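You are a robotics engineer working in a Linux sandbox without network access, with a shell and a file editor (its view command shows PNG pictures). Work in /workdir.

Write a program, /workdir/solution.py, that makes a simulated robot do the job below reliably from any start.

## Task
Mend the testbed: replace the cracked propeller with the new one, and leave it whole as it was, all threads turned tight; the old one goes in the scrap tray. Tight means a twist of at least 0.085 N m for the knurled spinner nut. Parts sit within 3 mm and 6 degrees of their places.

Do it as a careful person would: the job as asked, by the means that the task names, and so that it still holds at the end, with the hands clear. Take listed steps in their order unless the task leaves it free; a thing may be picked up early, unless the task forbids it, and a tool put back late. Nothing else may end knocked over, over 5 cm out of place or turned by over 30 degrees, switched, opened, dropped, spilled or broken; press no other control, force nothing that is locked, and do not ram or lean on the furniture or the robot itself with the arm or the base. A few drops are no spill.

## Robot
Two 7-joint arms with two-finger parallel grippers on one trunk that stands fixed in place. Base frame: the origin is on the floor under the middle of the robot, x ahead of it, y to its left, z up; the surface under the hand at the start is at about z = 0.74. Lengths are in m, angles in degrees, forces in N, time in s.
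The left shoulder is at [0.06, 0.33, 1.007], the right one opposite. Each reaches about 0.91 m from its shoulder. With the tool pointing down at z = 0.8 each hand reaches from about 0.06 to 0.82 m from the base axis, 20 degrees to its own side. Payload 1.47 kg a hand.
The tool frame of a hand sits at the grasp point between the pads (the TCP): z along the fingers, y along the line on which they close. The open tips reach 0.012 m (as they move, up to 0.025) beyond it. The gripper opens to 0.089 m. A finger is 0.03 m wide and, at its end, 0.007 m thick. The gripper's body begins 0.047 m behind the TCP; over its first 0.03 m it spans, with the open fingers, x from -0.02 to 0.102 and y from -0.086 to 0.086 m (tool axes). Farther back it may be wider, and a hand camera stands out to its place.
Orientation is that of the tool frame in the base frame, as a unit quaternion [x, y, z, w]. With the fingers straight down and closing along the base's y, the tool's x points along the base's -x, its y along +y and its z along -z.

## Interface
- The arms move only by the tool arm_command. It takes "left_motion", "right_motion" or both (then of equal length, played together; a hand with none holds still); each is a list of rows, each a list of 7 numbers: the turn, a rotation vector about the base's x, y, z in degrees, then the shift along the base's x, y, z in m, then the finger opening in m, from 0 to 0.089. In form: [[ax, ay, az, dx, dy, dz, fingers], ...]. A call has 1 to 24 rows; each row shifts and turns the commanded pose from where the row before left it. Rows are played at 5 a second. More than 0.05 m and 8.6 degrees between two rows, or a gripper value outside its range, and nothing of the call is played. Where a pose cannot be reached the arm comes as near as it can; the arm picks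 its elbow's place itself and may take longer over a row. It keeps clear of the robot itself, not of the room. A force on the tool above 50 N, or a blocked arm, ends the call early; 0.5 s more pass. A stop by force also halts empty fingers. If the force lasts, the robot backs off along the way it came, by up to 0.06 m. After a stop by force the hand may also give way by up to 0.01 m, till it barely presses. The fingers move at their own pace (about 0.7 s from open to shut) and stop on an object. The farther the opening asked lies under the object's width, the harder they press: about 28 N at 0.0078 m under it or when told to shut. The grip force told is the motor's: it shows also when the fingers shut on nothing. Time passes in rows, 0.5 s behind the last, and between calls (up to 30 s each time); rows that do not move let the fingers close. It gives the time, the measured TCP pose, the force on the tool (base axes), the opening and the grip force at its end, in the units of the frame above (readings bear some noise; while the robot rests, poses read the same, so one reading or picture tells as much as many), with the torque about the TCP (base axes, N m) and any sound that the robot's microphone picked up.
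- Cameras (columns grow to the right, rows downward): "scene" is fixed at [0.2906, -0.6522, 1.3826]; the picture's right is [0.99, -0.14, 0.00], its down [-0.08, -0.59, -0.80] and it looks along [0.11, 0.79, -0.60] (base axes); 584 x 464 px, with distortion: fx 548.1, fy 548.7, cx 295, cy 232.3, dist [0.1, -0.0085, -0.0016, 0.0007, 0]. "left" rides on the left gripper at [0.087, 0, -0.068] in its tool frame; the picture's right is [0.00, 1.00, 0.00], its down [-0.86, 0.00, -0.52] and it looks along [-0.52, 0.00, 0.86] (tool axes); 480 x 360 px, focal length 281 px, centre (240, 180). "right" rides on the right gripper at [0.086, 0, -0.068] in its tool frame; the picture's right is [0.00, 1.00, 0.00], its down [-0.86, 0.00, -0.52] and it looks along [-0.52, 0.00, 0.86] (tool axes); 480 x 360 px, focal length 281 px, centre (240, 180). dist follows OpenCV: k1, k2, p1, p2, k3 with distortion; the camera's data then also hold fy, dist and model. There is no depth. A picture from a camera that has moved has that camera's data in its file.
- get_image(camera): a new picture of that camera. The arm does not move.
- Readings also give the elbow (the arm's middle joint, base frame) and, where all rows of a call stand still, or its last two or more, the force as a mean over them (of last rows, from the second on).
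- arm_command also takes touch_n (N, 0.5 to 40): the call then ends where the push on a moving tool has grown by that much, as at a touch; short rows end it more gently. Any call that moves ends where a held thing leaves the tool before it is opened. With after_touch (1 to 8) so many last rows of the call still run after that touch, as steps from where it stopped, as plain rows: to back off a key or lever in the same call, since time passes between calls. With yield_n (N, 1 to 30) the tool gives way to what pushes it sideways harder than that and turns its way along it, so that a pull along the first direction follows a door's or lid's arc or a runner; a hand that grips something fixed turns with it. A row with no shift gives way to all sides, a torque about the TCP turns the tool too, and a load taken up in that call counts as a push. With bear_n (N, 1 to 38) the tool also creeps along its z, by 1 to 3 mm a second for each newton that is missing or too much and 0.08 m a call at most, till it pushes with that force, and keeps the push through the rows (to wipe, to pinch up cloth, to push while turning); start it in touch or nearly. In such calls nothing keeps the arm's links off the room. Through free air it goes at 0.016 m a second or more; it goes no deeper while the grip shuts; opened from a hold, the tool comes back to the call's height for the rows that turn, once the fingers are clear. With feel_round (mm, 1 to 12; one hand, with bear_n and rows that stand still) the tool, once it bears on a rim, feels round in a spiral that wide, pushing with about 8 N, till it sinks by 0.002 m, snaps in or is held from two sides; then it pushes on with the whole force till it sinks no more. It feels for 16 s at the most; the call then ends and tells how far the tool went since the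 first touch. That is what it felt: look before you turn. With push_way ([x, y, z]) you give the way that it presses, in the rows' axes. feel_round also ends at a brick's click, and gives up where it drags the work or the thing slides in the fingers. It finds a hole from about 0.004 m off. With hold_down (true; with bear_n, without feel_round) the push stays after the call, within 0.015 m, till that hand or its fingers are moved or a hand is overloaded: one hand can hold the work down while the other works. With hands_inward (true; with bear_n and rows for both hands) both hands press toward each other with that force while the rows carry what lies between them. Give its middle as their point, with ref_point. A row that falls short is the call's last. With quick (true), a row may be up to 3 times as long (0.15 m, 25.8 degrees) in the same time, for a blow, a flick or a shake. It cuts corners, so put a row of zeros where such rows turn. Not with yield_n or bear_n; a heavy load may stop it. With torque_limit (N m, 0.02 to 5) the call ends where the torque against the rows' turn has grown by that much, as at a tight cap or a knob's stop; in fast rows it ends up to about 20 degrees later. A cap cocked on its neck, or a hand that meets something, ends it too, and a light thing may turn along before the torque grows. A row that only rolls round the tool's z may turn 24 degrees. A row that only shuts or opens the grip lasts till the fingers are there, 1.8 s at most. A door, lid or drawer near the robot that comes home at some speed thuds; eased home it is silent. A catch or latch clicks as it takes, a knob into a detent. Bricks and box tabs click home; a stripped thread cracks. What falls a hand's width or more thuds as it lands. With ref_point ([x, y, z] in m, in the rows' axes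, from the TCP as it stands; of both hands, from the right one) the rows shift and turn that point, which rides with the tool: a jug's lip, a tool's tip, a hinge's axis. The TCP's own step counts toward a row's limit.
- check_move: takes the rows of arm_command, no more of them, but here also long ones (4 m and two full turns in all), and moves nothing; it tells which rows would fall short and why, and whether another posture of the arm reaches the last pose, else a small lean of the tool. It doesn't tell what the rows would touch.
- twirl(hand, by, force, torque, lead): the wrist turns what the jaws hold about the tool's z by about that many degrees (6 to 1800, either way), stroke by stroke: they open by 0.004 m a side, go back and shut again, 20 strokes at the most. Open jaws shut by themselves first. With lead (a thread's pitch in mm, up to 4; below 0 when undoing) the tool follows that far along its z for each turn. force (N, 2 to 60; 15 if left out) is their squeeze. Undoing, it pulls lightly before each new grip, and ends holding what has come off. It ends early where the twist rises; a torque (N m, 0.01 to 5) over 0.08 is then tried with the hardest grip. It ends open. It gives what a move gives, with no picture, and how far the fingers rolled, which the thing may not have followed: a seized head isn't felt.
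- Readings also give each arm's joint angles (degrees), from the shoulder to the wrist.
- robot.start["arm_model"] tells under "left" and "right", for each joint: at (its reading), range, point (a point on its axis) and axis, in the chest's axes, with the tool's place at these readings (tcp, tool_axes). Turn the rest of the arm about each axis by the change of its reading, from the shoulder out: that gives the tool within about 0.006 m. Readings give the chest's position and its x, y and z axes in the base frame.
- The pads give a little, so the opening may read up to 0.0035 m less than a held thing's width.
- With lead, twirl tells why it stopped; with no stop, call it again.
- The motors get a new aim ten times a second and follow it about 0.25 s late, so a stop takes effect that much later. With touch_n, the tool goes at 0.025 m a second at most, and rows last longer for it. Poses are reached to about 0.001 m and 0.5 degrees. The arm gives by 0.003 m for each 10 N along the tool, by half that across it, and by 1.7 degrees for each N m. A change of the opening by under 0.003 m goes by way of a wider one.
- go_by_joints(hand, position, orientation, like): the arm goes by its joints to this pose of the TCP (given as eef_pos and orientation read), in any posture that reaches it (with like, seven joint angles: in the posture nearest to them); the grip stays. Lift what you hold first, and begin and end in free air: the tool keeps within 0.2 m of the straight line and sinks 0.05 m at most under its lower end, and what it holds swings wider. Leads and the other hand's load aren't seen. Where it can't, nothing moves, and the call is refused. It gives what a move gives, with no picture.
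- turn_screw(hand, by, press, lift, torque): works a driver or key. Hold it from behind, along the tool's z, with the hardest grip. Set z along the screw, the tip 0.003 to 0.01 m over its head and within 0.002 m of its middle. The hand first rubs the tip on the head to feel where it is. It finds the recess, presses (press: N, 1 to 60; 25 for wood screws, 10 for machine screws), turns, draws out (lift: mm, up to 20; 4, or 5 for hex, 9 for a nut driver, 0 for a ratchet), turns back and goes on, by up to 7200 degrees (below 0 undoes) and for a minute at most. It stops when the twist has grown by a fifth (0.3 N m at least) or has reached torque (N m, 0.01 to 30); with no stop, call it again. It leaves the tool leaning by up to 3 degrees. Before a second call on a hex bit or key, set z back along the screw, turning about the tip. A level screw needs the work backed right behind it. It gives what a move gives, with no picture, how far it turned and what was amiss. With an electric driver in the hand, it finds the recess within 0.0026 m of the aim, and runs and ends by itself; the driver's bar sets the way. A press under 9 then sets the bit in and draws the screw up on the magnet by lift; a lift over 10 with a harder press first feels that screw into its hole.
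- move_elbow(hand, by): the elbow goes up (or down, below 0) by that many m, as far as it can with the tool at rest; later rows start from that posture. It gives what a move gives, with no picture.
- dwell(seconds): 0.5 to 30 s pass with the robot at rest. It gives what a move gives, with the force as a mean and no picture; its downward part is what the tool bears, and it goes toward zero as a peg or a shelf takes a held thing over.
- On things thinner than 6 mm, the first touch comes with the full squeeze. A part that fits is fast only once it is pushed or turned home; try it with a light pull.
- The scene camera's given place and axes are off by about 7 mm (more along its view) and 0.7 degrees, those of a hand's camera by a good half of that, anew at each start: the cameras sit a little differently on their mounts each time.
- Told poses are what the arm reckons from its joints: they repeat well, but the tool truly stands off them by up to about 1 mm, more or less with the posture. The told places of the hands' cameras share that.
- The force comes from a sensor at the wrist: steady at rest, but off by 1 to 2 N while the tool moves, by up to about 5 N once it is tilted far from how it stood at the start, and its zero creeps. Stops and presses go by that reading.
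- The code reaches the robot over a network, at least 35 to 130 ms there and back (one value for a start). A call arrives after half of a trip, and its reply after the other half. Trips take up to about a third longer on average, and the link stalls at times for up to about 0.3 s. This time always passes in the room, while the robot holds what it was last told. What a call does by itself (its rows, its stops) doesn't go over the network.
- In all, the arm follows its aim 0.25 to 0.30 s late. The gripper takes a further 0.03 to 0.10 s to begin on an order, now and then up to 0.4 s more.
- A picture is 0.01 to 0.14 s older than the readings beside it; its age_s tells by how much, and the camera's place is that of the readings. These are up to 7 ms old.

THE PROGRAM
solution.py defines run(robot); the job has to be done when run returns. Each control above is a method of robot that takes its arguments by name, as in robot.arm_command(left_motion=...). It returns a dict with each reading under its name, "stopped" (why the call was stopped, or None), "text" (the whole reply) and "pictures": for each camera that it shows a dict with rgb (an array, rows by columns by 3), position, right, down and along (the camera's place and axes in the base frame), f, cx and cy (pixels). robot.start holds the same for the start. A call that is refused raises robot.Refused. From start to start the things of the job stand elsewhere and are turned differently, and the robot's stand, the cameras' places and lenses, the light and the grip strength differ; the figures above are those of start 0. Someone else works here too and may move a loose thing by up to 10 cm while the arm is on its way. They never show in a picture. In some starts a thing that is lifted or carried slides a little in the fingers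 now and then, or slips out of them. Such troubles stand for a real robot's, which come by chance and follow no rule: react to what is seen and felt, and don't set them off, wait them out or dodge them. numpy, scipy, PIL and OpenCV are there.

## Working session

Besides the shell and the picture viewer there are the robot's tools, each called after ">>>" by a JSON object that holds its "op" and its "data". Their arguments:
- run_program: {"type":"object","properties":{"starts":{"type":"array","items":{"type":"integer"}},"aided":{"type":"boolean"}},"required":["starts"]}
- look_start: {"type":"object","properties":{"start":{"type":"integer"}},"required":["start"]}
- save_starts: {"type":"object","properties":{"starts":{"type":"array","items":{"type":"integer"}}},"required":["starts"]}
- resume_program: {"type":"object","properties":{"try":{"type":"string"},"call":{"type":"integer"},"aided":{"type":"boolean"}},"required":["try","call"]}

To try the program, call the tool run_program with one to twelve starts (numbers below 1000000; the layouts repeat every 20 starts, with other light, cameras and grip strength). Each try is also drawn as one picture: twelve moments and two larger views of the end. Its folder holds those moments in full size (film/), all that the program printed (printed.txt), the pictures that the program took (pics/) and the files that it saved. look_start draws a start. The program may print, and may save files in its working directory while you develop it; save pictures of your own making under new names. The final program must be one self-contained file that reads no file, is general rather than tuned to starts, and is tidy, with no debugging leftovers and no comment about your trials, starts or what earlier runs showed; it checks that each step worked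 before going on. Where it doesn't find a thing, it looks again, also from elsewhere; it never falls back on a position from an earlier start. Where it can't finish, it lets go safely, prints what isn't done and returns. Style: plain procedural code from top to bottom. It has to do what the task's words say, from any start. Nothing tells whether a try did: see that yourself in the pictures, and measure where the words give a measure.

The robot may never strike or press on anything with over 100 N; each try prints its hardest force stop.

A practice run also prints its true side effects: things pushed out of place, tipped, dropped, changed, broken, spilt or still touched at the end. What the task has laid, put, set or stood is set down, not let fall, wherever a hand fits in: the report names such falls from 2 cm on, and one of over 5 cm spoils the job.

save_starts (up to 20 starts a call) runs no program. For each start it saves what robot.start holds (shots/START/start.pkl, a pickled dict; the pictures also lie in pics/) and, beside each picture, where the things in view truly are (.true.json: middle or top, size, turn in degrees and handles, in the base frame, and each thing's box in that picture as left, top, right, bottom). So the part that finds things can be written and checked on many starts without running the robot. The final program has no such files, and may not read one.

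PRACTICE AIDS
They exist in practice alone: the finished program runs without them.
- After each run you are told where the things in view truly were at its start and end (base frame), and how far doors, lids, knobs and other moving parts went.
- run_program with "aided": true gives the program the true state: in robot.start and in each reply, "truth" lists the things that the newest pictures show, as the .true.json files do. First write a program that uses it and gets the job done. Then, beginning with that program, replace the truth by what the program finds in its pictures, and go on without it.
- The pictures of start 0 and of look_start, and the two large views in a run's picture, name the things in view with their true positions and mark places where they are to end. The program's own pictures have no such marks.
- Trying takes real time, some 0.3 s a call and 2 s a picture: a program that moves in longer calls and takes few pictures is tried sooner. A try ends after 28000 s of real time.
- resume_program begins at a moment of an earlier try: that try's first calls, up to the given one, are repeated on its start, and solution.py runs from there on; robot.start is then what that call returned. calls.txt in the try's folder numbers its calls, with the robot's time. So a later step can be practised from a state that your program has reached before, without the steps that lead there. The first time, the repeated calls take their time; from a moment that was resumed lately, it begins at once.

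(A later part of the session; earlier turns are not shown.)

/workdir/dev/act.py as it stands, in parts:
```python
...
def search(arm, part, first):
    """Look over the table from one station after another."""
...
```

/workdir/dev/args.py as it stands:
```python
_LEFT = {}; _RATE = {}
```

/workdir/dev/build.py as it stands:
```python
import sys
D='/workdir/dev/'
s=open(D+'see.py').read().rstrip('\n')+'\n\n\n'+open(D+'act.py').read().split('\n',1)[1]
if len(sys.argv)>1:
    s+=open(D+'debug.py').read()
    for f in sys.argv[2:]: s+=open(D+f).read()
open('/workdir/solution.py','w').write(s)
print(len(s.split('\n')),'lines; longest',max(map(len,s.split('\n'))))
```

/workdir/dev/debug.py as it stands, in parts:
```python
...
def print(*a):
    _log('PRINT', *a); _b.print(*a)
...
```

>>> {"op": "run_program", "data": {"starts": [11,12,16,18], "aided": true}}

```text
start 11: the program ran to its end; ended at 795 s after 316 calls; force stops 0; side effects: none; picture: runs/028_start11/film.png
truly, at the start (base frame, m): new propeller middle [0.409, -0.209, 0.756], turned -79.0 degrees; thick washer middle [0.513, 0.05, 0.815], turned -90.0 degrees; wire guard middle [0.513, 0.05, 0.833], turned -90.0 degrees; knurled spinner nut middle [0.513, 0.05, 0.83], turned -90.0 degrees; cracked propeller middle [0.513, 0.05, 0.806], turned -90.0 degrees; scrap top [0.548, -0.18, 0.744], turned -90.0 degrees; propeller block middle [0.409, -0.209, 0.748], turned -79.0 degrees; scrap tray middle [0.548, -0.18, 0.751], turned -90.0 degrees; motor carton middle [0.438, -0.39, 0.75], turned -84.0 degrees
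truly, at the end (base frame, m): new propeller middle [0.513, 0.05, 0.806], turned -90.0 degrees; thick washer middle [0.513, 0.05, 0.815], turned -100.0 degrees; wire guard middle [0.513, 0.05, 0.833], turned -90.0 degrees; knurled spinner nut middle [0.513, 0.05, 0.83], turned 112.0 degrees; cracked propeller middle [0.548, -0.179, 0.748], turned -90.0 degrees; green plug middle [0.41, 0.52, 0.746], turned -180.0 degrees; teal mailer left front ear middle [0.371, -0.579, 0.741], turned to -0.0 degrees (shut 90.0, open 0.0); teal mailer left inner wall middle [0.449, -0.499, 0.741], turned to -0.0 degrees (shut 90.0, open 0.0); teal mailer left wall top middle [0.449, -0.532, 0.741], turned to -0.0 degrees (shut 90.0, open 0.0); blue plug middle [0.465, 0.487, 0.746], turned -180.0 degrees; teal mailer left outer wall middle [0.449, -0.566, 0.741], turned to -0.0 degrees (shut 90.0, open 0.0); teal mailer front wall middle [0.37, -0.68, 0.741], turned to 0.0 degrees (shut 90.0, open 0.0); red plug middle [0.52, 0.532, 0.746], turned -180.0 degrees; teal mailer middle [0.449, -0.68, 0.741], turned -90.0 degrees; yellow plug middle [0.575, 0.47, 0.746], turned -180.0 degrees
truly, parts that move: teal mailer left inner wall turns from 90 (shut) to 0 (open) degrees: -0 at the start, -0 to -0 on the way, -0 at the end; teal mailer left wall top turns from 90 (shut) to 0 (open) degrees: -0 at the start, -0 to -0 on the way, -0 at the end; teal mailer left outer wall turns from 90 (shut) to 0 (open) degrees: -0 at the start, -0 to -0 on the way, -0 at the end; teal mailer left back ear turns from 90 (shut) to 0 (open) degrees: 0 at the start, 0 to 0 on the way, 0 at the end; teal mailer left front ear turns from 90 (shut) to 0 (open) degrees: -0 at the start, -0 to -0 on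 the way, -0 at the end; teal mailer front wall turns from 90 (shut) to 0 (open) degrees: 0 at the start, 0 to 0 on the way, 0 at the end
Mishap: the guard has slipped out
The testbed is mended.

start 12: the program ran to its end; ended at 740 s after 277 calls; force stops 0; side effects: none; picture: runs/028_start12/film.png
truly, at the start (base frame, m): new propeller middle [0.36, -0.041, 0.756], turned -82.0 degrees; thick washer middle [0.513, 0.05, 0.815], turned -90.0 degrees; wire guard middle [0.513, 0.05, 0.833], turned -90.0 degrees; knurled spinner nut middle [0.513, 0.05, 0.83], turned -90.0 degrees; cracked propeller middle [0.513, 0.05, 0.806], turned -90.0 degrees; scrap top [0.548, -0.18, 0.744], turned -90.0 degrees; propeller block middle [0.36, -0.041, 0.748], turned -82.0 degrees; scrap tray middle [0.548, -0.18, 0.751], turned -90.0 degrees
truly, at the end (base frame, m): new propeller middle [0.513, 0.05, 0.806], turned -90.0 degrees; thick washer middle [0.513, 0.05, 0.815], turned -90.0 degrees; wire guard middle [0.513, 0.05, 0.833], turned -90.0 degrees; knurled spinner nut middle [0.513, 0.05, 0.83], turned 112.0 degrees; cracked propeller middle [0.548, -0.179, 0.748], turned -90.0 degrees; scrap top [0.548, -0.18, 0.744], turned -90.0 degrees; teal mailer left front ear middle [0.371, -0.579, 0.741], turned to -0.0 degrees (shut 90.0, open 0.0); motor carton middle [0.438, -0.39, 0.75], turned -84.0 degrees; teal mailer left inner wall middle [0.449, -0.499, 0.741], turned to -0.0 degrees (shut 90.0, open 0.0); teal mailer left wall top middle [0.449, -0.532, 0.741], turned to -0.0 degrees (shut 90.0, open 0.0); teal mailer left outer wall middle [0.449, -0.566, 0.741], turned to -0.0 degrees (shut 90.0, open 0.0); teal mailer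 front wall middle [0.369, -0.68, 0.741], turned to 0.0 degrees (shut 90.0, open 0.0); teal mailer middle [0.449, -0.68, 0.741], turned -90.0 degrees; teal mailer left back ear middle [0.526, -0.579, 0.741], turned to 0.0 degrees (shut 90.0, open 0.0)
truly, parts that move: teal mailer left front ear turns from 90 (shut) to 0 (open) degrees: -0 at the start, -0 to -0 on the way, -0 at the end; teal mailer left inner wall turns from 90 (shut) to 0 (open) degrees: -0 at the start, -0 to -0 on the way, -0 at the end; teal mailer left wall top turns from 90 (shut) to 0 (open) degrees: -0 at the start, -0 to -0 on the way, -0 at the end; teal mailer left outer wall turns from 90 (shut) to 0 (open) degrees: -0 at the start, -0 to -0 on the way, -0 at the end; teal mailer front wall turns from 90 (shut) to 0 (open) degrees: 0 at the start, 0 to 0 on the way, 0 at the end; teal mailer left back ear turns from 90 (shut) to 0 (open) degrees: 0 at the start, 0 to 0 on the way, 0 at the end; teal mailer left lid wing turns from 90 (shut) to 0 (open) degrees: 0 at the start, 0 to 0 on the way, 0 at the end
The testbed is mended.

start 16: the program ran to its end; ended at 797 s after 329 calls; force stops 1, the hardest at 50 N; side effects: none; picture: runs/028_start16/film.png
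truly, at the start (base frame, m): new propeller middle [0.334, -0.216, 0.756], turned -84.0 degrees; thick washer middle [0.413, 0.0, 0.815], turned -90.0 degrees; wire guard middle [0.413, 0.0, 0.833], turned -90.0 degrees; knurled spinner nut middle [0.413, 0.0, 0.83], turned -90.0 degrees; cracked propeller middle [0.413, 0.0, 0.806], turned -90.0 degrees; scrap top [0.448, -0.23, 0.744], turned -90.0 degrees; scrap tray middle [0.448, -0.23, 0.751], turned -90.0 degrees; propeller block middle [0.334, -0.216, 0.748], turned -84.0 degrees; testbed leaflet middle [0.637, 0.014, 0.873], turned -89.0 degrees; motor carton middle [0.338, -0.44, 0.75], turned -84.0 degrees
truly, at the end (base frame, m): new propeller middle [0.413, 0.0, 0.806], turned -90.0 degrees; thick washer middle [0.413, 0.001, 0.815], turned -90.0 degrees; wire guard middle [0.413, 0.0, 0.833], turned -90.0 degrees; knurled spinner nut middle [0.413, 0.0, 0.83], turned 112.0 degrees; motor carton middle [0.338, -0.44, 0.75], turned -84.0 degrees; teal mailer left inner wall middle [0.349, -0.549, 0.741], turned to -0.0 degrees (shut 90.0, open 0.0); teal mailer left wall top middle [0.349, -0.582, 0.741], turned to -0.0 degrees (shut 90.0, open 0.0); teal mailer left front ear middle [0.271, -0.629, 0.741], turned to -0.0 degrees (shut 90.0, open 0.0); teal mailer left outer wall middle [0.349, -0.616, 0.741], turned to -0.0 degrees (shut 90.0, open 0.0); teal mailer left back ear middle [0.427, -0.629, 0.741], turned to 0.0 degrees (shut 90.0, open 0.0); teal mailer front wall middle [0.27, -0.73, 0.741], turned to 0.0 degrees (shut 90.0, open 0.0); teal mailer middle [0.349, -0.73, 0.741], turned -90.0 degrees; teal mailer left lid wing middle [0.506, -0.636, 0.741], turned to 0.0 degrees (shut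 90.0, open 0.0); teal mailer back wall middle [0.428, -0.73, 0.741], turned to -0.0 degrees (shut 90.0, open 0.0)
truly, parts that move: teal mailer left inner wall turns from 90 (shut) to 0 (open) degrees: -0 at the start, -0 to -0 on the way, -0 at the end; teal mailer front wall turns from 90 (shut) to 0 (open) degrees: 0 at the start, 0 to 0 on the way, 0 at the end; teal mailer left lid wing turns from 90 (shut) to 0 (open) degrees: 0 at the start, 0 to 0 on the way, 0 at the end; teal mailer left wall top turns from 90 (shut) to 0 (open) degrees: -0 at the start, -0 to -0 on the way, -0 at the end; teal mailer left front ear turns from 90 (shut) to 0 (open) degrees: -0 at the start, -0 to -0 on the way, -0 at the end; teal mailer left outer wall turns from 90 (shut) to 0 (open) degrees: -0 at the start, -0 to -0 on the way, -0 at the end; teal mailer left back ear turns from 90 (shut) to 0 (open) degrees: 0 at the start, 0 to 0 on the way, 0 at the end; teal mailer back wall turns from 90 (shut) to 0 (open) degrees: -0 at the start, -0 to -0 on the way, -0 at the end
Mishap: the nut does not go on
Mishap: the guard has slipped out
The testbed is mended.

start 18: the program ran to its end; ended at 740 s after 282 calls; force stops 0; side effects: none; picture: runs/028_start18/film.png
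truly, at the start (base frame, m): new propeller middle [0.454, -0.136, 0.756], turned -121.0 degrees; thick washer middle [0.563, 0.1, 0.815], turned -90.0 degrees; wire guard middle [0.563, 0.1, 0.833], turned -90.0 degrees; knurled spinner nut middle [0.563, 0.1, 0.83], turned -90.0 degrees; cracked propeller middle [0.563, 0.1, 0.806], turned -90.0 degrees; scrap top [0.598, -0.13, 0.744], turned -90.0 degrees; propeller block middle [0.454, -0.136, 0.748], turned -121.0 degrees; scrap tray middle [0.598, -0.13, 0.751], turned -90.0 degrees; motor carton middle [0.488, -0.34, 0.75], turned -84.0 degrees
truly, at the end (base frame, m): new propeller middle [0.563, 0.1, 0.806], turned -90.0 degrees; thick washer middle [0.563, 0.1, 0.815], turned -98.0 degrees; wire guard middle [0.563, 0.101, 0.833], turned -90.0 degrees; knurled spinner nut middle [0.563, 0.1, 0.83], turned 77.0 degrees; cracked propeller middle [0.599, -0.129, 0.748], turned -90.0 degrees; scrap top [0.598, -0.13, 0.744], turned -90.0 degrees; teal mailer left front ear middle [0.421, -0.529, 0.741], turned to -0.0 degrees (shut 90.0, open 0.0); teal mailer front wall middle [0.42, -0.63, 0.741], turned to 0.0 degrees (shut 90.0, open 0.0); teal mailer left wall top middle [0.499, -0.482, 0.741], turned to -0.0 degrees (shut 90.0, open 0.0); teal mailer left inner wall middle [0.499, -0.449, 0.741], turned to -0.0 degrees (shut 90.0, open 0.0); teal mailer left outer wall middle [0.499, -0.516, 0.741], turned to -0.0 degrees (shut 90.0, open 0.0); motor carton middle [0.488, -0.34, 0.75], turned -84.0 degrees; teal mailer middle [0.499, -0.63, 0.741], turned -90.0 degrees; teal mailer right front ear middle [0.421, -0.731, 0.741], turned to -0.0 degrees (shut 90.0, open 0.0)
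truly, parts that move: teal mailer left front ear turns from 90 (shut) to 0 (open) degrees: -0 at the start, -0 to -0 on the way, -0 at the end; teal mailer front wall turns from 90 (shut) to 0 (open) degrees: 0 at the start, 0 to 0 on the way, 0 at the end; teal mailer left wall top turns from 90 (shut) to 0 (open) degrees: -0 at the start, -0 to -0 on the way, -0 at the end; teal mailer left inner wall turns from 90 (shut) to 0 (open) degrees: -0 at the start, -0 to -0 on the way, -0 at the end; teal mailer left outer wall turns from 90 (shut) to 0 (open) degrees: -0 at the start, -0 to -0 on the way, -0 at the end; teal mailer right front ear turns from 90 (shut) to 0 (open) degrees: -0 at the start, -0 to -0 on the way, -0 at the end; teal mailer left back ear turns from 90 (shut) to 0 (open) degrees: 0 at the start, 0 to 0 on the way, 0 at the end; teal mailer left lid wing turns from 90 (shut) to 0 (open) degrees: 0 at the start, 0 to 0 on the way, 0 at the end
The testbed is mended.
```

```bash
cd /workdir/runs; grep -n "insert left nut" 028_start16/out.txt; awk '/insert left nut/{f=1} f' 028_start16/out.txt | cut -c1-260 | head -70
```

```text
85: 459.1 #205 insert left nut
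101: 504.2 #230 insert left nut
 459.1 #205 insert left nut
 459.1 #205 grasp left nut
 468.7    find v210 nut (0.2722 0.0497 0.7400 y90.0 t0.0) err [0.2 0.7 0. ] y0.0 q 0.73 0.1s
 473.1    hand v214 nut d [0.  0.  0.3] [-0. -0. -0.] q 0.42 (0.2721 0.0496 0.7395 y90.3 t0.2) err [ 0.1  0.6 -0.5] y0.3
 482.2    axis v220 (0.4131 0.0009 0.7400 y0.0 t0.0) q 0.45
 482.2    hand v220 nut d [ 0. -0. -0.] [-0.  0. -0.] q 0.26 (0.4126 0.0011 0.8431 y90.3 t0.4) err [ 0.6  1.1 -0.9] y0.3
 485.3    axis v224 (0.4130 0.0008 0.7400 y0.0 t0.0) q 0.43
 485.3    hand v224 nut d [-0.  -0.  -0.1] [-0.  0.  0.] q 0.24 (0.4128 0.0006 0.8308 y89.8 t0.2) err [-0.1  0.6 -0.2] y-0.2
 488.2    #226 arm_command [0.4131, 0.0009, 0.8513] w 0.0168 F [0.7, -0.1, 0.3] ['stopped in row 7 (left hand): touch'] 
 499.6    #227 arm_command [0.413, 0.0008, 0.8515] w 0.0168 F [2.4, -1.9, -0.5] ['the left tool went since the first touch: [-0.0001, -0.0001, 0.0002]', 'stops so far: 1, the hardest at 50 N', 'stopped in row 2 (left hand): the force on the tool passed its lim
 499.6 PRINT Mishap: the nut does not go on
 499.6 #227 recover left
 502.1    #228 dwell [0.2809, -0.4792, 1.0798] w 0.0317 F [0.0, -0.3, 0.0] ['stops so far: 1, the hardest at 50 N'] 
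 503.2    #229 arm_command [0.4127, 0.001, 0.8518] w 0.0168 F [1.2, -0.8, -0.2] ['stops so far: 1, the hardest at 50 N', 'stopped in row 3 (left hand): touch'] 
 504.2    #230 arm_command [0.4126, 0.0009, 0.8516] w 0.0339 F [0.3, -0.5, 0.3] ['stops so far: 1, the hardest at 50 N'] 
 504.2 #230 screw_on left
 504.2 #230 insert left nut
 504.2 #230 grasp left nut
 505.0    #231 arm_command [0.4121, 0.0016, 0.8867] w 0.0339 F [0.2, -0.4, 0.3] ['stops so far: 1, the hardest at 50 N'] 
 506.0    #232 dwell [0.2808, -0.4792, 1.0798] w 0.0317 F [0.3, 0.3, 0.0] ['stops so far: 1, the hardest at 50 N'] 
 506.0    axis v233 (0.4130 0.0007 0.7400 y-0.0 t0.0) q 0.48
 506.0    find v233 nut (0.4128 0.0005 0.8249 y90.0 t0.0) err [-0.2  0.5  0.9] y-0.0 q 0.73 0.0s
 506.9    #234 arm_command [0.412, 0.0011, 0.887] w 0.0339 F [0.2, -0.6, 0.3] ['stops so far: 1, the hardest at 50 N'] 
 509.3    #235 arm_command [0.412, 0.0005, 0.8523] w 0.0339 F [0.0, 0.0, 0.1] ['stops so far: 1, the hardest at 50 N'] 
 510.4    #236 dwell [0.2808, -0.4792, 1.0798] w 0.0317 F [-0.1, -0.2, -0.1] ['stops so far: 1, the hardest at 50 N'] 
 510.4    hand v237 nut d [ 0.  -0.   0.5] [ 0. -0.  0.] q 0.41 (0.4125 0.0005 0.8244 y89.8 t0.2) err [-0.6  0.5  0.4] y-0.2
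 511.4    #238 arm_command [0.4125, 0.0004, 0.8527] w 0.0168 F [1.7, -0.6, 0.4] ['stops so far: 1, the hardest at 50 N'] 
 520.3    #239 twirl [0.4127, 0.0016, 0.8579] w 0.0168 F [0.4, -0.6, 0.1] ['stops so far: 1, the hardest at 50 N', 'fingers rolled: -200.0', 'strokes: 2', 'stopped: it has come off its thread and is still held'] [40, 10, 2, 123, 0, 46, 153]
 522.1    #240 arm_command [0.4129, 0.001, 0.884] w 0.0168 F [0.6, -0.7, -0.4] ['stops so far: 1, the hardest at 50 N'] 
 524.7    #241 arm_command [0.4127, 0.0012, 0.8832] w 0.0168 F [0.5, -0.1, -0.1] ['stops so far: 1, the hardest at 50 N'] 
 525.5    #242 arm_command [0.4129, 0.0002, 0.8832] w 0.0168 F [0.1, -0.4, 0.1] ['stops so far: 1, the hardest at 50 N'] 
 526.7    #243 arm_command [0.4131, 0.0001, 0.87] w 0.0168 F [0.1, -0.3, 0.1] ['stops so far: 1, the hardest at 50 N'] 
 527.7    #244 dwell [0.2808, -0.4792, 1.0798] w 0.0317 F [0.0, 0.0, 0.1] ['stops so far: 1, the hardest at 50 N'] 
 527.7    axis v245 (0.4130 0.0010 0.7400 y0.0 t0.0) q 0.44
 527.7    hand v245 nut d [0.  0.  0.5] [-0.  0.  0.] q 0.21 (0.4131 0.0005 0.8421 y90.1 t0.3) err [0.1 0.4 0.1] y0.1
 528.6    #246 arm_command [0.4126, 0.0009, 0.8698] w 0.0168 F [0.4, 0.0, 0.0] ['stops so far: 1, the hardest at 50 N'] 
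 529.8    #247 arm_command [0.4129, 0.0007, 0.8586] w 0.0168 F [0.3, -0.4, -0.3] ['stops so far: 1, the hardest at 50 N'] 
 530.9    #248 dwell [0.2808, -0.4792, 1.0798] w 0.0317 F [0.3, -0.4, 0.1] ['stops so far: 1, the hardest at 50 N'] 
 530.9    axis v249 (0.4130 0.0007 0.7400 y0.0 t0.0) q 0.44
 530.9    hand v249 nut d [ 0.  -0.   0.4] [ 0. -0. -0.] q 0.27 (0.4131 0.0010 0.8304 y90.1 t0.3) err [ 0.1 -0.   0.4] y0.1
 531.8    #250 arm_command [0.413, 0.0007, 0.8585] w 0.0168 F [0.2, -0.4, -0.2] ['stops so far: 1, the hardest at 50 N'] 
 533.5    #251 arm_command [0.413, 0.0004, 0.8527] w 0.0168 F [0.5, -0.9, 0.3] ['stops so far: 1, the hardest at 50 N', 'stopped in row 6 (left hand): touch'] 
 538.6    #252 arm_command [0.4128, 0.0006, 0.8526] w 0.0168 F [1.0, -0.7, 0.3] ['the left tool went since the first touch: [-0.0002, 0.0002, -0.0001]', 'stops so far: 1, the hardest at 50 N', 'stopped in row 2 (left hand): it sank and bears again, or is held 
 565.9    #253 twirl [0.4126, 0.0012, 0.8516] w 0.0259 F [0.2, -0.6, 0.1] ['stops so far: 1, the hardest at 50 N', 'fingers rolled: 360.0', 'strokes: 4'] [6, 14, 38, 124, -12, 45, -39]
 567.3    #254 arm_command [0.4136, 0.0006, 0.8883] w 0.0339 F [0.5, -0.6, 0.0] ['stops so far: 1, the hardest at 50 N'] 
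 568.3    #255 dwell [0.2808, -0.4792, 1.0798] w 0.0317 F [0.0, 0.0, 0.0] ['stops so far: 1, the hardest at 50 N'] 
 568.3    axis v256 (0.4131 0.0010 0.7400 y0.0 t0.0) q 0.49
 568.3    find v256 nut (0.4131 0.0009 0.8235 y90.0 t0.0) err [0.1 0.9 0.5] y0.0 q 0.70 0.0s
 569.2    #257 arm_command [0.4135, 0.0007, 0.8882] w 0.0339 F [0.4, -0.6, -0.1] ['stops so far: 1, the hardest at 50 N'] 
 571.4    #258 arm_command [0.4136, 0.0004, 0.8486] w 0.0339 F [0.4, -0.4, 0.3] ['stops so far: 1, the hardest at 50 N'] 
 631.6    #259 twirl [0.4124, 0.0005, 0.8471] w 0.0259 F [0.4, -0.5, 0.2] ['stops so far: 1, the hardest at 50 N', 'fingers rolled: 1050.0', 'strokes: 7'] [-18, 25, 64, 123, -30, 49, -176]
 632.5    #260 arm_command [0.4125, 0.0005, 0.8484] w 0.0339 F [0.4, -0.3, -0.2] ['stops so far: 1, the hardest at 50 N'] 
 695.7    #261 twirl [0.4128, 0.0006, 0.8474] w 0.0259 F [0.3, -0.3, 0.0] ['stops so far: 1, the hardest at 50 N', 'fingers rolled: 752.0', 'strokes: 7', 'stopped: the twist at the wrist rose to the torque asked for'] [14, 13, 30, 124, -10, 45, 4]
 697.3    #262 arm_command [0.4129, 0.0011, 0.92] w 0.0339 F [0.4, -0.1, 0.0] ['stops so far: 1, the hardest at 50 N'] 
 699.1    #263 arm_command [0.4126, 0.0001, 0.9202] w 0.0339 F [0.0, -0.1, 0.2] ['stops so far: 1, the hardest at 50 N'] 
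 701.1    #264 arm_command [0.4134, 0.0006, 0.8856] w 0.0339 F [0.3, -0.2, 0.0] ['stops so far: 1, the hardest at 50 N'] 
 702.1    #265 dwell [0.2808, -0.4792, 1.0798] w 0.0317 F [0.3, -0.3, -0.1] ['stops so far: 1, the hardest at 50 N'] 
 702.1    axis v266 (0.4133 0.0009 0.7400 y0.0 t0.0) q 0.47
 702.1    find v266 nut (0.4133 0.0009 0.8190 y90.0 t0.0) err [0.3 0.9 0. ] y0.0 q 0.78 0.1s
 703.1    #267 arm_command [0.4134, 0.0007, 0.8859] w 0.0339 F [0.2, -0.5, -0.1] ['stops so far: 1, the hardest at 50 N'] 
 704.6    #268 arm_command [0.4132, 0.0001, 0.8629] w 0.0339 F [0.2, -0.2, 0.4] ['stops so far: 1, the hardest at 50 N'] 
 705.7    #269 dwell [0.2808, -0.4792, 1.0798] w 0.0317 F [0.1, -0.3, 0.0] ['stops so far: 1, the hardest at 50 N'] 
 705.7    axis v270 (0.4131 0.0009 0.7400 y-0.0 t0.0) q 0.44
 705.7    find v270 new propeller (0.4131 0.0008 0.8024 y89.8 t0.6) err [0.2 0.8 0.9] y-0.2 q 0.65 1.5s
 705.7 #270 insert left guard
 705.7 #270 grasp left guard
 708.6    #271 arm_command [0.4134, 0.0004, 0.92] w 0.0499 F [0.7, -0.4, 0.1] ['stops so far: 1, the hardest at 50 N'] 
 710.4    #272 arm_command [0.4316, 0.2158, 0.9198] w 0.0499 F [0.1, -0.4, 0.4] ['stops so far: 1, the hardest at 50 N'] 
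 713.4    #273 arm_command [0.4319, 0.2157, 0.8649] w 0.0499 F [0.5, -0.3, 0.6] ['stops so far: 1, the hardest at 50 N'] 
 714.4    #274 dwell [0.2808, -0.4792, 1.0798] w 0.0317 F [0.1, -0.3, 0.0] ['stops so far: 1, the hardest at 50 N'] 
```

```bash
cd /workdir/runs; python3 - <<'E'
import glob,re
for f in sorted(glob.glob('02*/out.txt')):
    L=open(f).read().split('\n')
    cur=None
    for i,l in enumerate(L):
        m=re.search(r'#\d+ insert (\w+) (.*)',l)
        if m: cur=m.group(2)
        if 'since the first touch' in l:
            prev=L[i-1]
            z=re.search(r'\[([-\d.]+), ([-\d.]+), ([-\d.]+)\]',prev)
            went=re.search(r'first touch: (\[.*?\])',l).group(1)
            st=re.search(r"stopped in row \d \(\w+ hand\): (.{0,30})",l)
            t=float(l.split()[0])-float(prev.split()[0])
            print(f[:12],cur[:6],z and z.group(3),went,'%.0fs'%t,st and st.group(1))
E
grep -l "hardest" 0*/out.txt
```

```text
021_start0/o nut 0.8521 [-0.0002, 0.0, -0.0003] 7s it sank and bears again, or is
021_start2/o washer 0.8535 [-0.0001, 0.0022, -0.015] 6s it sank and bears again, or is
021_start2/o nut 0.8517 [0.0, 0.0007, -0.0008] 15s it sank and bears again, or is
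021_start4/o new pr 0.8516 [0.0007, -0.0015, -0.0239] 6s it sank and bears again, or is
021_start4/o nut 0.8518 [-0.0003, 0.0002, -0.0003] 7s it sank and bears again, or is
022_start1/o new pr 0.8493 [-0.0002, -0.0012, -0.0004] 8s it sank and bears again, or is
022_start1/o nut 0.8516 [-0.0001, -0.0016, -0.0015] 17s None
022_start1/o nut 0.853 [0.0003, 0.0, -0.0011] 14s it sank and bears again, or is
022_start3/o new pr 0.8513 [-0.0004, -0.0004, -0.0232] 4s it sank and bears again, or is
022_start3/o washer 0.852 [0.0004, -0.0012, -0.0013] 9s it sank and bears again, or is
022_start3/o nut 0.8514 [-0.0001, -0.0001, -0.0002] 6s it sank and bears again, or is
022_start5/o nut 0.8529 [-0.0003, 0.0002, -0.0004] 7s it sank and bears again, or is
022_start8/o new pr 0.8509 [-0.0003, -0.0014, 0.0] 9s it sank and bears again, or is
022_start9/o nut 0.8516 [-0.0002, 0.0, -0.0003] 7s it sank and bears again, or is
024_start12/ nut 0.8519 [0.0002, -0.0001, -0.0003] 5s it sank and bears again, or is
024_start13/ new pr 0.8509 [-0.0006, -0.0007, -0.0232] 4s it sank and bears again, or is
024_start16/ nut 0.852 [-0.0002, 0.0, -0.0005] 10s it sank and bears again, or is
024_start18/ nut 0.8516 [0.0001, 0.0, -0.0003] 6s it sank and bears again, or is
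024_start19/ nut 0.8523 [-0.0002, 0.0004, -0.0002] 6s it sank and bears again, or is
024_start6/o nut 0.851 [-0.0002, 0.0001, -0.0003] 7s it sank and bears again, or is
025_start13/ nut 0.8524 [-0.0001, 0.0, -0.0003] 7s it sank and bears again, or is
025_start15/ washer 0.8529 [-0.0002, 0.0003, -0.0148] 3s it sank and bears again, or is
025_start15/ nut 0.8521 [-0.0001, 0.0004, -0.0007] 5s it sank and bears again, or is
025_start7/o nut 0.8517 [0.0003, 0.0002, -0.0003] 12s it sank and bears again, or is
025_start8/o washer 0.8518 [-0.0009, 0.0008, 0.0001] 6s it sank and bears again, or is
025_start8/o nut 0.8513 [-0.0001, 0.0, -0.0003] 7s it sank and bears again, or is
028_start11/ new pr 0.8498 [-0.0006, -0.001, 0.0] 8s it sank and bears again, or is
028_start11/ nut 0.852 [-0.0001, 0.0003, -0.0002] 5s it sank and bears again, or is
028_start12/ nut 0.8516 [-0.0003, 0.0001, -0.0004] 8s it sank and bears again, or is
028_start16/ nut 0.8513 [-0.0001, -0.0001, 0.0002] 11s the force on the tool passed i
028_start16/ nut 0.8527 [-0.0002, 0.0002, -0.0001] 5s it sank and bears again, or is
028_start18/ new pr 0.8501 [-0.0006, -0.0011, 0.0] 7s it sank and bears again, or is
028_start18/ nut 0.8521 [0.0003, 0.0002, -0.0003] 8s it sank and bears again, or is
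028_start16/out.txt
```

```bash
cd /workdir/runs; for r in 028_start11 028_start18 022_start8; do echo $r; awk '/insert right new/{f=1} /withdraw right/{f=0} f' $r/out.txt | cut -c1-220 | tail -12; done; grep -n -B3 -A25 "slipped" 028_start11/out.txt | cut -c1-200 | head -60
```

```text
028_start11
 439.5    way yaw -78 room 57 off 0
 448.4    find v190 new propeller (0.4090 -0.2087 0.7508 y101.5 t0.5) err [-0.   0.3 -0.7] y0.5 q 0.78 1.0s
 448.4    way yaw -78 room 56 off 0
 453.9    hand v194 new propeller d [ 0.2  0.2 -0.7] [ 0.   0.2 -0.1] q 0.68 (0.4090 -0.2084 0.7514 y-78.4 t0.1) err [-0.   0.6 -0.1] y0.6
 465.5    axis v200 (0.5131 0.0513 0.7400 y0.1 t0.0) q 0.50
 465.5    hand v200 new propeller d [ 0.3  0.2 -1.2] [-0.6  0.6 -0.1] q 0.68 (0.5125 0.0509 0.8437 y-89.8 t1.2) err [ 0.4  0.8 -0.8] y0.2
 468.9    axis v204 (0.5129 0.0515 0.7400 y0.1 t0.0) q 0.49
 468.9    hand v204 new propeller d [ 0.1  0.  -0.3] [-0.2  0.2 -0. ] q 0.68 (0.5128 0.0515 0.8314 y-89.8 t0.5) err [-0.2  0.5 -0.1] y0.2
 471.9    #206 arm_command [0.5128, 0.051, 0.8498] w 0.0145 F [0.1, -0.2, 0.1] ['stopped in row 6 (right hand): touch'] 
 479.7    #207 arm_command [0.5124, 0.0499, 0.827] w 0.0145 F [0.6, 0.3, 1.1] ['the right tool went since the first touch: [-0.0006, -0.001, 0.0]', 'stopped in row 2 (right hand): it sank and bears again, or is held from
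 482.6    axis v211 (0.5128 0.0511 0.7400 y0.1 t0.0) q 0.49
 482.6    find v211 new propeller (0.5126 0.0505 0.8020 y-89.8 t0.6) err [-0.4  0.5  0.5] y0.2 q 0.83 1.0s
028_start18
 389.2 #153 grasp right new propeller
 389.2    way yaw -121 room 52 off 0
 398.2    find v158 new propeller (0.4533 -0.1361 0.7511 y59.2 t0.5) err [-0.8 -0.1 -0.4] y0.2 q 0.88 0.7s
 403.4    hand v162 new propeller d [-0.2 -0.1 -0.9] [-0.2 -0.2 -0.1] q 0.79 (0.4532 -0.1361 0.7514 y-120.8 t0.8) err [-0.8 -0.  -0.1] y0.2
 414.4    axis v168 (0.5623 0.1007 0.7400 y0.1 t0.0) q 0.74
 414.4    hand v168 new propeller d [-0.   0.1 -1.1] [-0.3  0.3 -0.1] q 0.69 (0.5634 0.1016 0.8438 y-90.2 t0.2) err [-0.6 -0.4 -0.7] y-0.2
 418.1    axis v172 (0.5623 0.1003 0.7400 y0.1 t0.0) q 0.64
 418.1    hand v172 new propeller d [-0.  -0.   0.2] [-0.2 -0.2  0. ] q 0.69 (0.5626 0.1010 0.8308 y-90.2 t0.4) err [-0.5  0.  -0.7] y-0.2
 421.3    #174 arm_command [0.5632, 0.1006, 0.8501] w 0.0143 F [0.0, -0.3, -0.3] ['stopped in row 7 (right hand): touch'] 
 428.5    #175 arm_command [0.5623, 0.0997, 0.827] w 0.0143 F [0.8, 0.4, 0.3] ['the right tool went since the first touch: [-0.0006, -0.0011, 0.0]', 'stopped in row 2 (right hand): it sank and bears again, or is held fro
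 432.3    axis v179 (0.5625 0.1001 0.7400 y0.1 t0.0) q 0.52
 432.3    find v179 new propeller (0.5623 0.0997 0.8018 y-90.3 t0.2) err [-0.7 -0.3  0.3] y-0.3 q 0.83 1.0s
022_start8
 381.4 #155 insert right new propeller
 381.4 #155 grasp right new propeller
 389.9    find v160 new propeller (0.3556 -0.1115 0.7519 y105.7 t0.4) err [-0.4  0.5 -0.1] y-0.3 q 0.87 0.4s
 394.6    hand v164 new propeller d [ 0.   0.2 -0.8] [-0.1  0.3  0. ] q 0.78 (0.3555 -0.1113 0.7521 y-74.3 t0.2) err [-0.5  0.7  0.1] y-0.3
 405.7    axis v171 (0.4130 0.1012 0.7400 y0.1 t0.0) q 0.55
 405.7    hand v171 new propeller d [ 0.3  0.2 -1.2] [-0.4  0.7 -0. ] q 0.73 (0.4124 0.1017 0.8443 y-90.1 t1.1) err [0.4 0.7 1.3] y-0.1
 409.0    axis v175 (0.4127 0.1011 0.7400 y0.1 t0.0) q 0.51
 409.0    hand v175 new propeller d [-0.   0.  -0.1] [-0.2  0.2  0. ] q 0.72 (0.4129 0.1014 0.8310 y-90.1 t0.3) err [-0.1  0.4  1. ] y-0.1
 412.6    #178 arm_command [0.4132, 0.1012, 0.8509] w 0.0144 F [0.1, 0.1, 0.4] ['stopped in row 6 (right hand): touch'] 
 421.7    #179 arm_command [0.4127, 0.1, 0.828] w 0.0144 F [-0.2, 0.6, 0.5] ['the right tool went since the first touch: [-0.0003, -0.0014, 0.0]', 'stopped in row 2 (right hand): it sank and bears again, or is held from 
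 424.7    axis v183 (0.4130 0.1011 0.7400 y0.1 t0.0) q 0.53
 424.7    find v183 new propeller (0.4130 0.1005 0.8026 y-90.1 t0.6) err [-0.   0.5  0.6] y-0.1 q 0.85 0.4s
12-  27.4    find v023 guard (0.5122 0.0498 0.7923 y-0.1 t0.4) err [-0.5 -0.2  0.3] y-0.1 q 0.69 0.6s
13-  32.4    hand v027 guard d [-0.  -0.2 -0.1] [ 0.  -0.1 -0. ] q 0.57 (0.5122 0.0494 0.7922 y90.0 t0.4) err [-0.5 -0.7  0.2] y-0.0
14-  36.1 #29 set_down left 
15:  37.4 PRINT Mishap: the guard has slipped out
16-  37.4 #30 recover left
17-  41.2 #32 grasp left guard
18-  41.2 #32 search left guard 
19-  43.5    find v035 guard None q 0.00 1.1s
20-  47.5    find v038 guard None q 0.00 1.0s
21-  52.1    find v041 guard None q 0.00 1.0s
22-  55.9    find v044 guard None q 0.00 0.9s
23-  63.2    find v047 guard (0.4938 0.0469 0.7751 y88.9 t20.1) err [-2.3 -0.3 -0.4] y-0.1 TRUE t21 q 0.48 2.4s
24-  75.2    find v053 guard (0.4959 0.0469 0.7756 y89.0 t20.5) err [-0.2 -0.5  0. ] y-0.0 TRUE t21 q 0.62 0.6s
25-  80.3    hand v057 guard d [0.  0.3 0.5] [ 0.1 -0.1  0.2] q 0.54 (0.4960 0.0473 0.7755 y88.8 t20.6) err [-0.2 -0.2 -0.1] y-0.2 TRUE t21
26-  85.1 #59 set_down left 
27-  98.0    hand v066 guard d [ 0.1  0.  -0.1] [ 0.1 -0.1  0.4] q 0.55 (0.5330 0.2645 0.7687 y89.5 t0.1) err [ 0.  -0.5  0.7] y-0.5
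28- 103.6    #69 arm_command [0.5332, 0.2653, 0.8294] w 0.024 F [0.0, -0.2, 0.7] ['stopped in row 11 (left hand): touch'] 
29- 106.6    find v073 guard (0.5329 0.2649 0.7408 y0.2 t0.2) err [-0.   0.   0.8] y0.2 q 0.66 0.5s
30- 106.6 #73 grasp left nut
31- 113.8    axis v078 (0.5127 0.0501 0.7400 y0.0 t0.0) q 0.59
32- 113.8    find v078 nut (0.5127 0.0501 0.8190 y90.0 t0.0) err [-0.3  0.1  0. ] y0.0 q 0.69 0.0s
33- 118.3    hand v082 nut d [ 0.  -0.  -0.7] [0. 0. 0.] q 0.43 (0.5129 0.0496 0.8193 y90.3 t0.1) err [-0.1 -0.4  0.3] y0.3
34- 193.3    #84 twirl [0.5127, 0.0498, 0.8489] w 0.028 F [0.0, -0.4, -0.5] ['fingers rolled: -1030.0', 'strokes: 7'] [73, 28, -46, 111, 25, 52, 175]
35- 264.6    #86 twirl [0.5136, 0.0494, 0.8509] w 0.026 F [-0.1, -0.5, -0.4] ['fingers rolled: -900.0', 'strokes: 6'] [73, 27, -46, 111, 24, 52, 176]
36- 295.8    #88 twirl [0.512, 0.0491, 0.8574] w 0.0168 F [-0.1, -0.4, -0.7] ['fingers rolled: -360.0', 'strokes: 3', 'stopped: it has come off its thread and is still held'] [75, 27, -48, 110, 25, 53
37- 297.7 #89 free_spots left nut
38- 306.1    -> [-141.   49.] 898 [-179.  -25.] [-139.   73.]
39- 306.1 #94 set_down left 
40- 316.3    #99 arm_command [0.3721, 0.0989, 0.7667] w 0.0168 F [-0.1, -0.6, -0.1] ['stopped in row 11 (left hand): touch'] 
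```

```bash
cd /workdir/dev; echo "
_LEFT={'guard':1,'cracked propeller':1,'new propeller':2}; _RATE={'guard':4,'cracked propeller':5,'new propeller':5}" > args.py; python3 build.py debug slips.py args.py; cat > /workdir/dev/sumry.py <<'E'
import sys,glob
for f in sorted(glob.glob('/workdir/runs/%s/out.txt'%sys.argv[1])):
    print(f.split('/')[-2])
    for l in open(f):
        if any(k in l for k in ('PRINT','DROP','LANDED','turn_over','Traceback','Error','give_up')): print('  ',l.rstrip()[:150])
E
```

```text
1157 lines; longest 309
```

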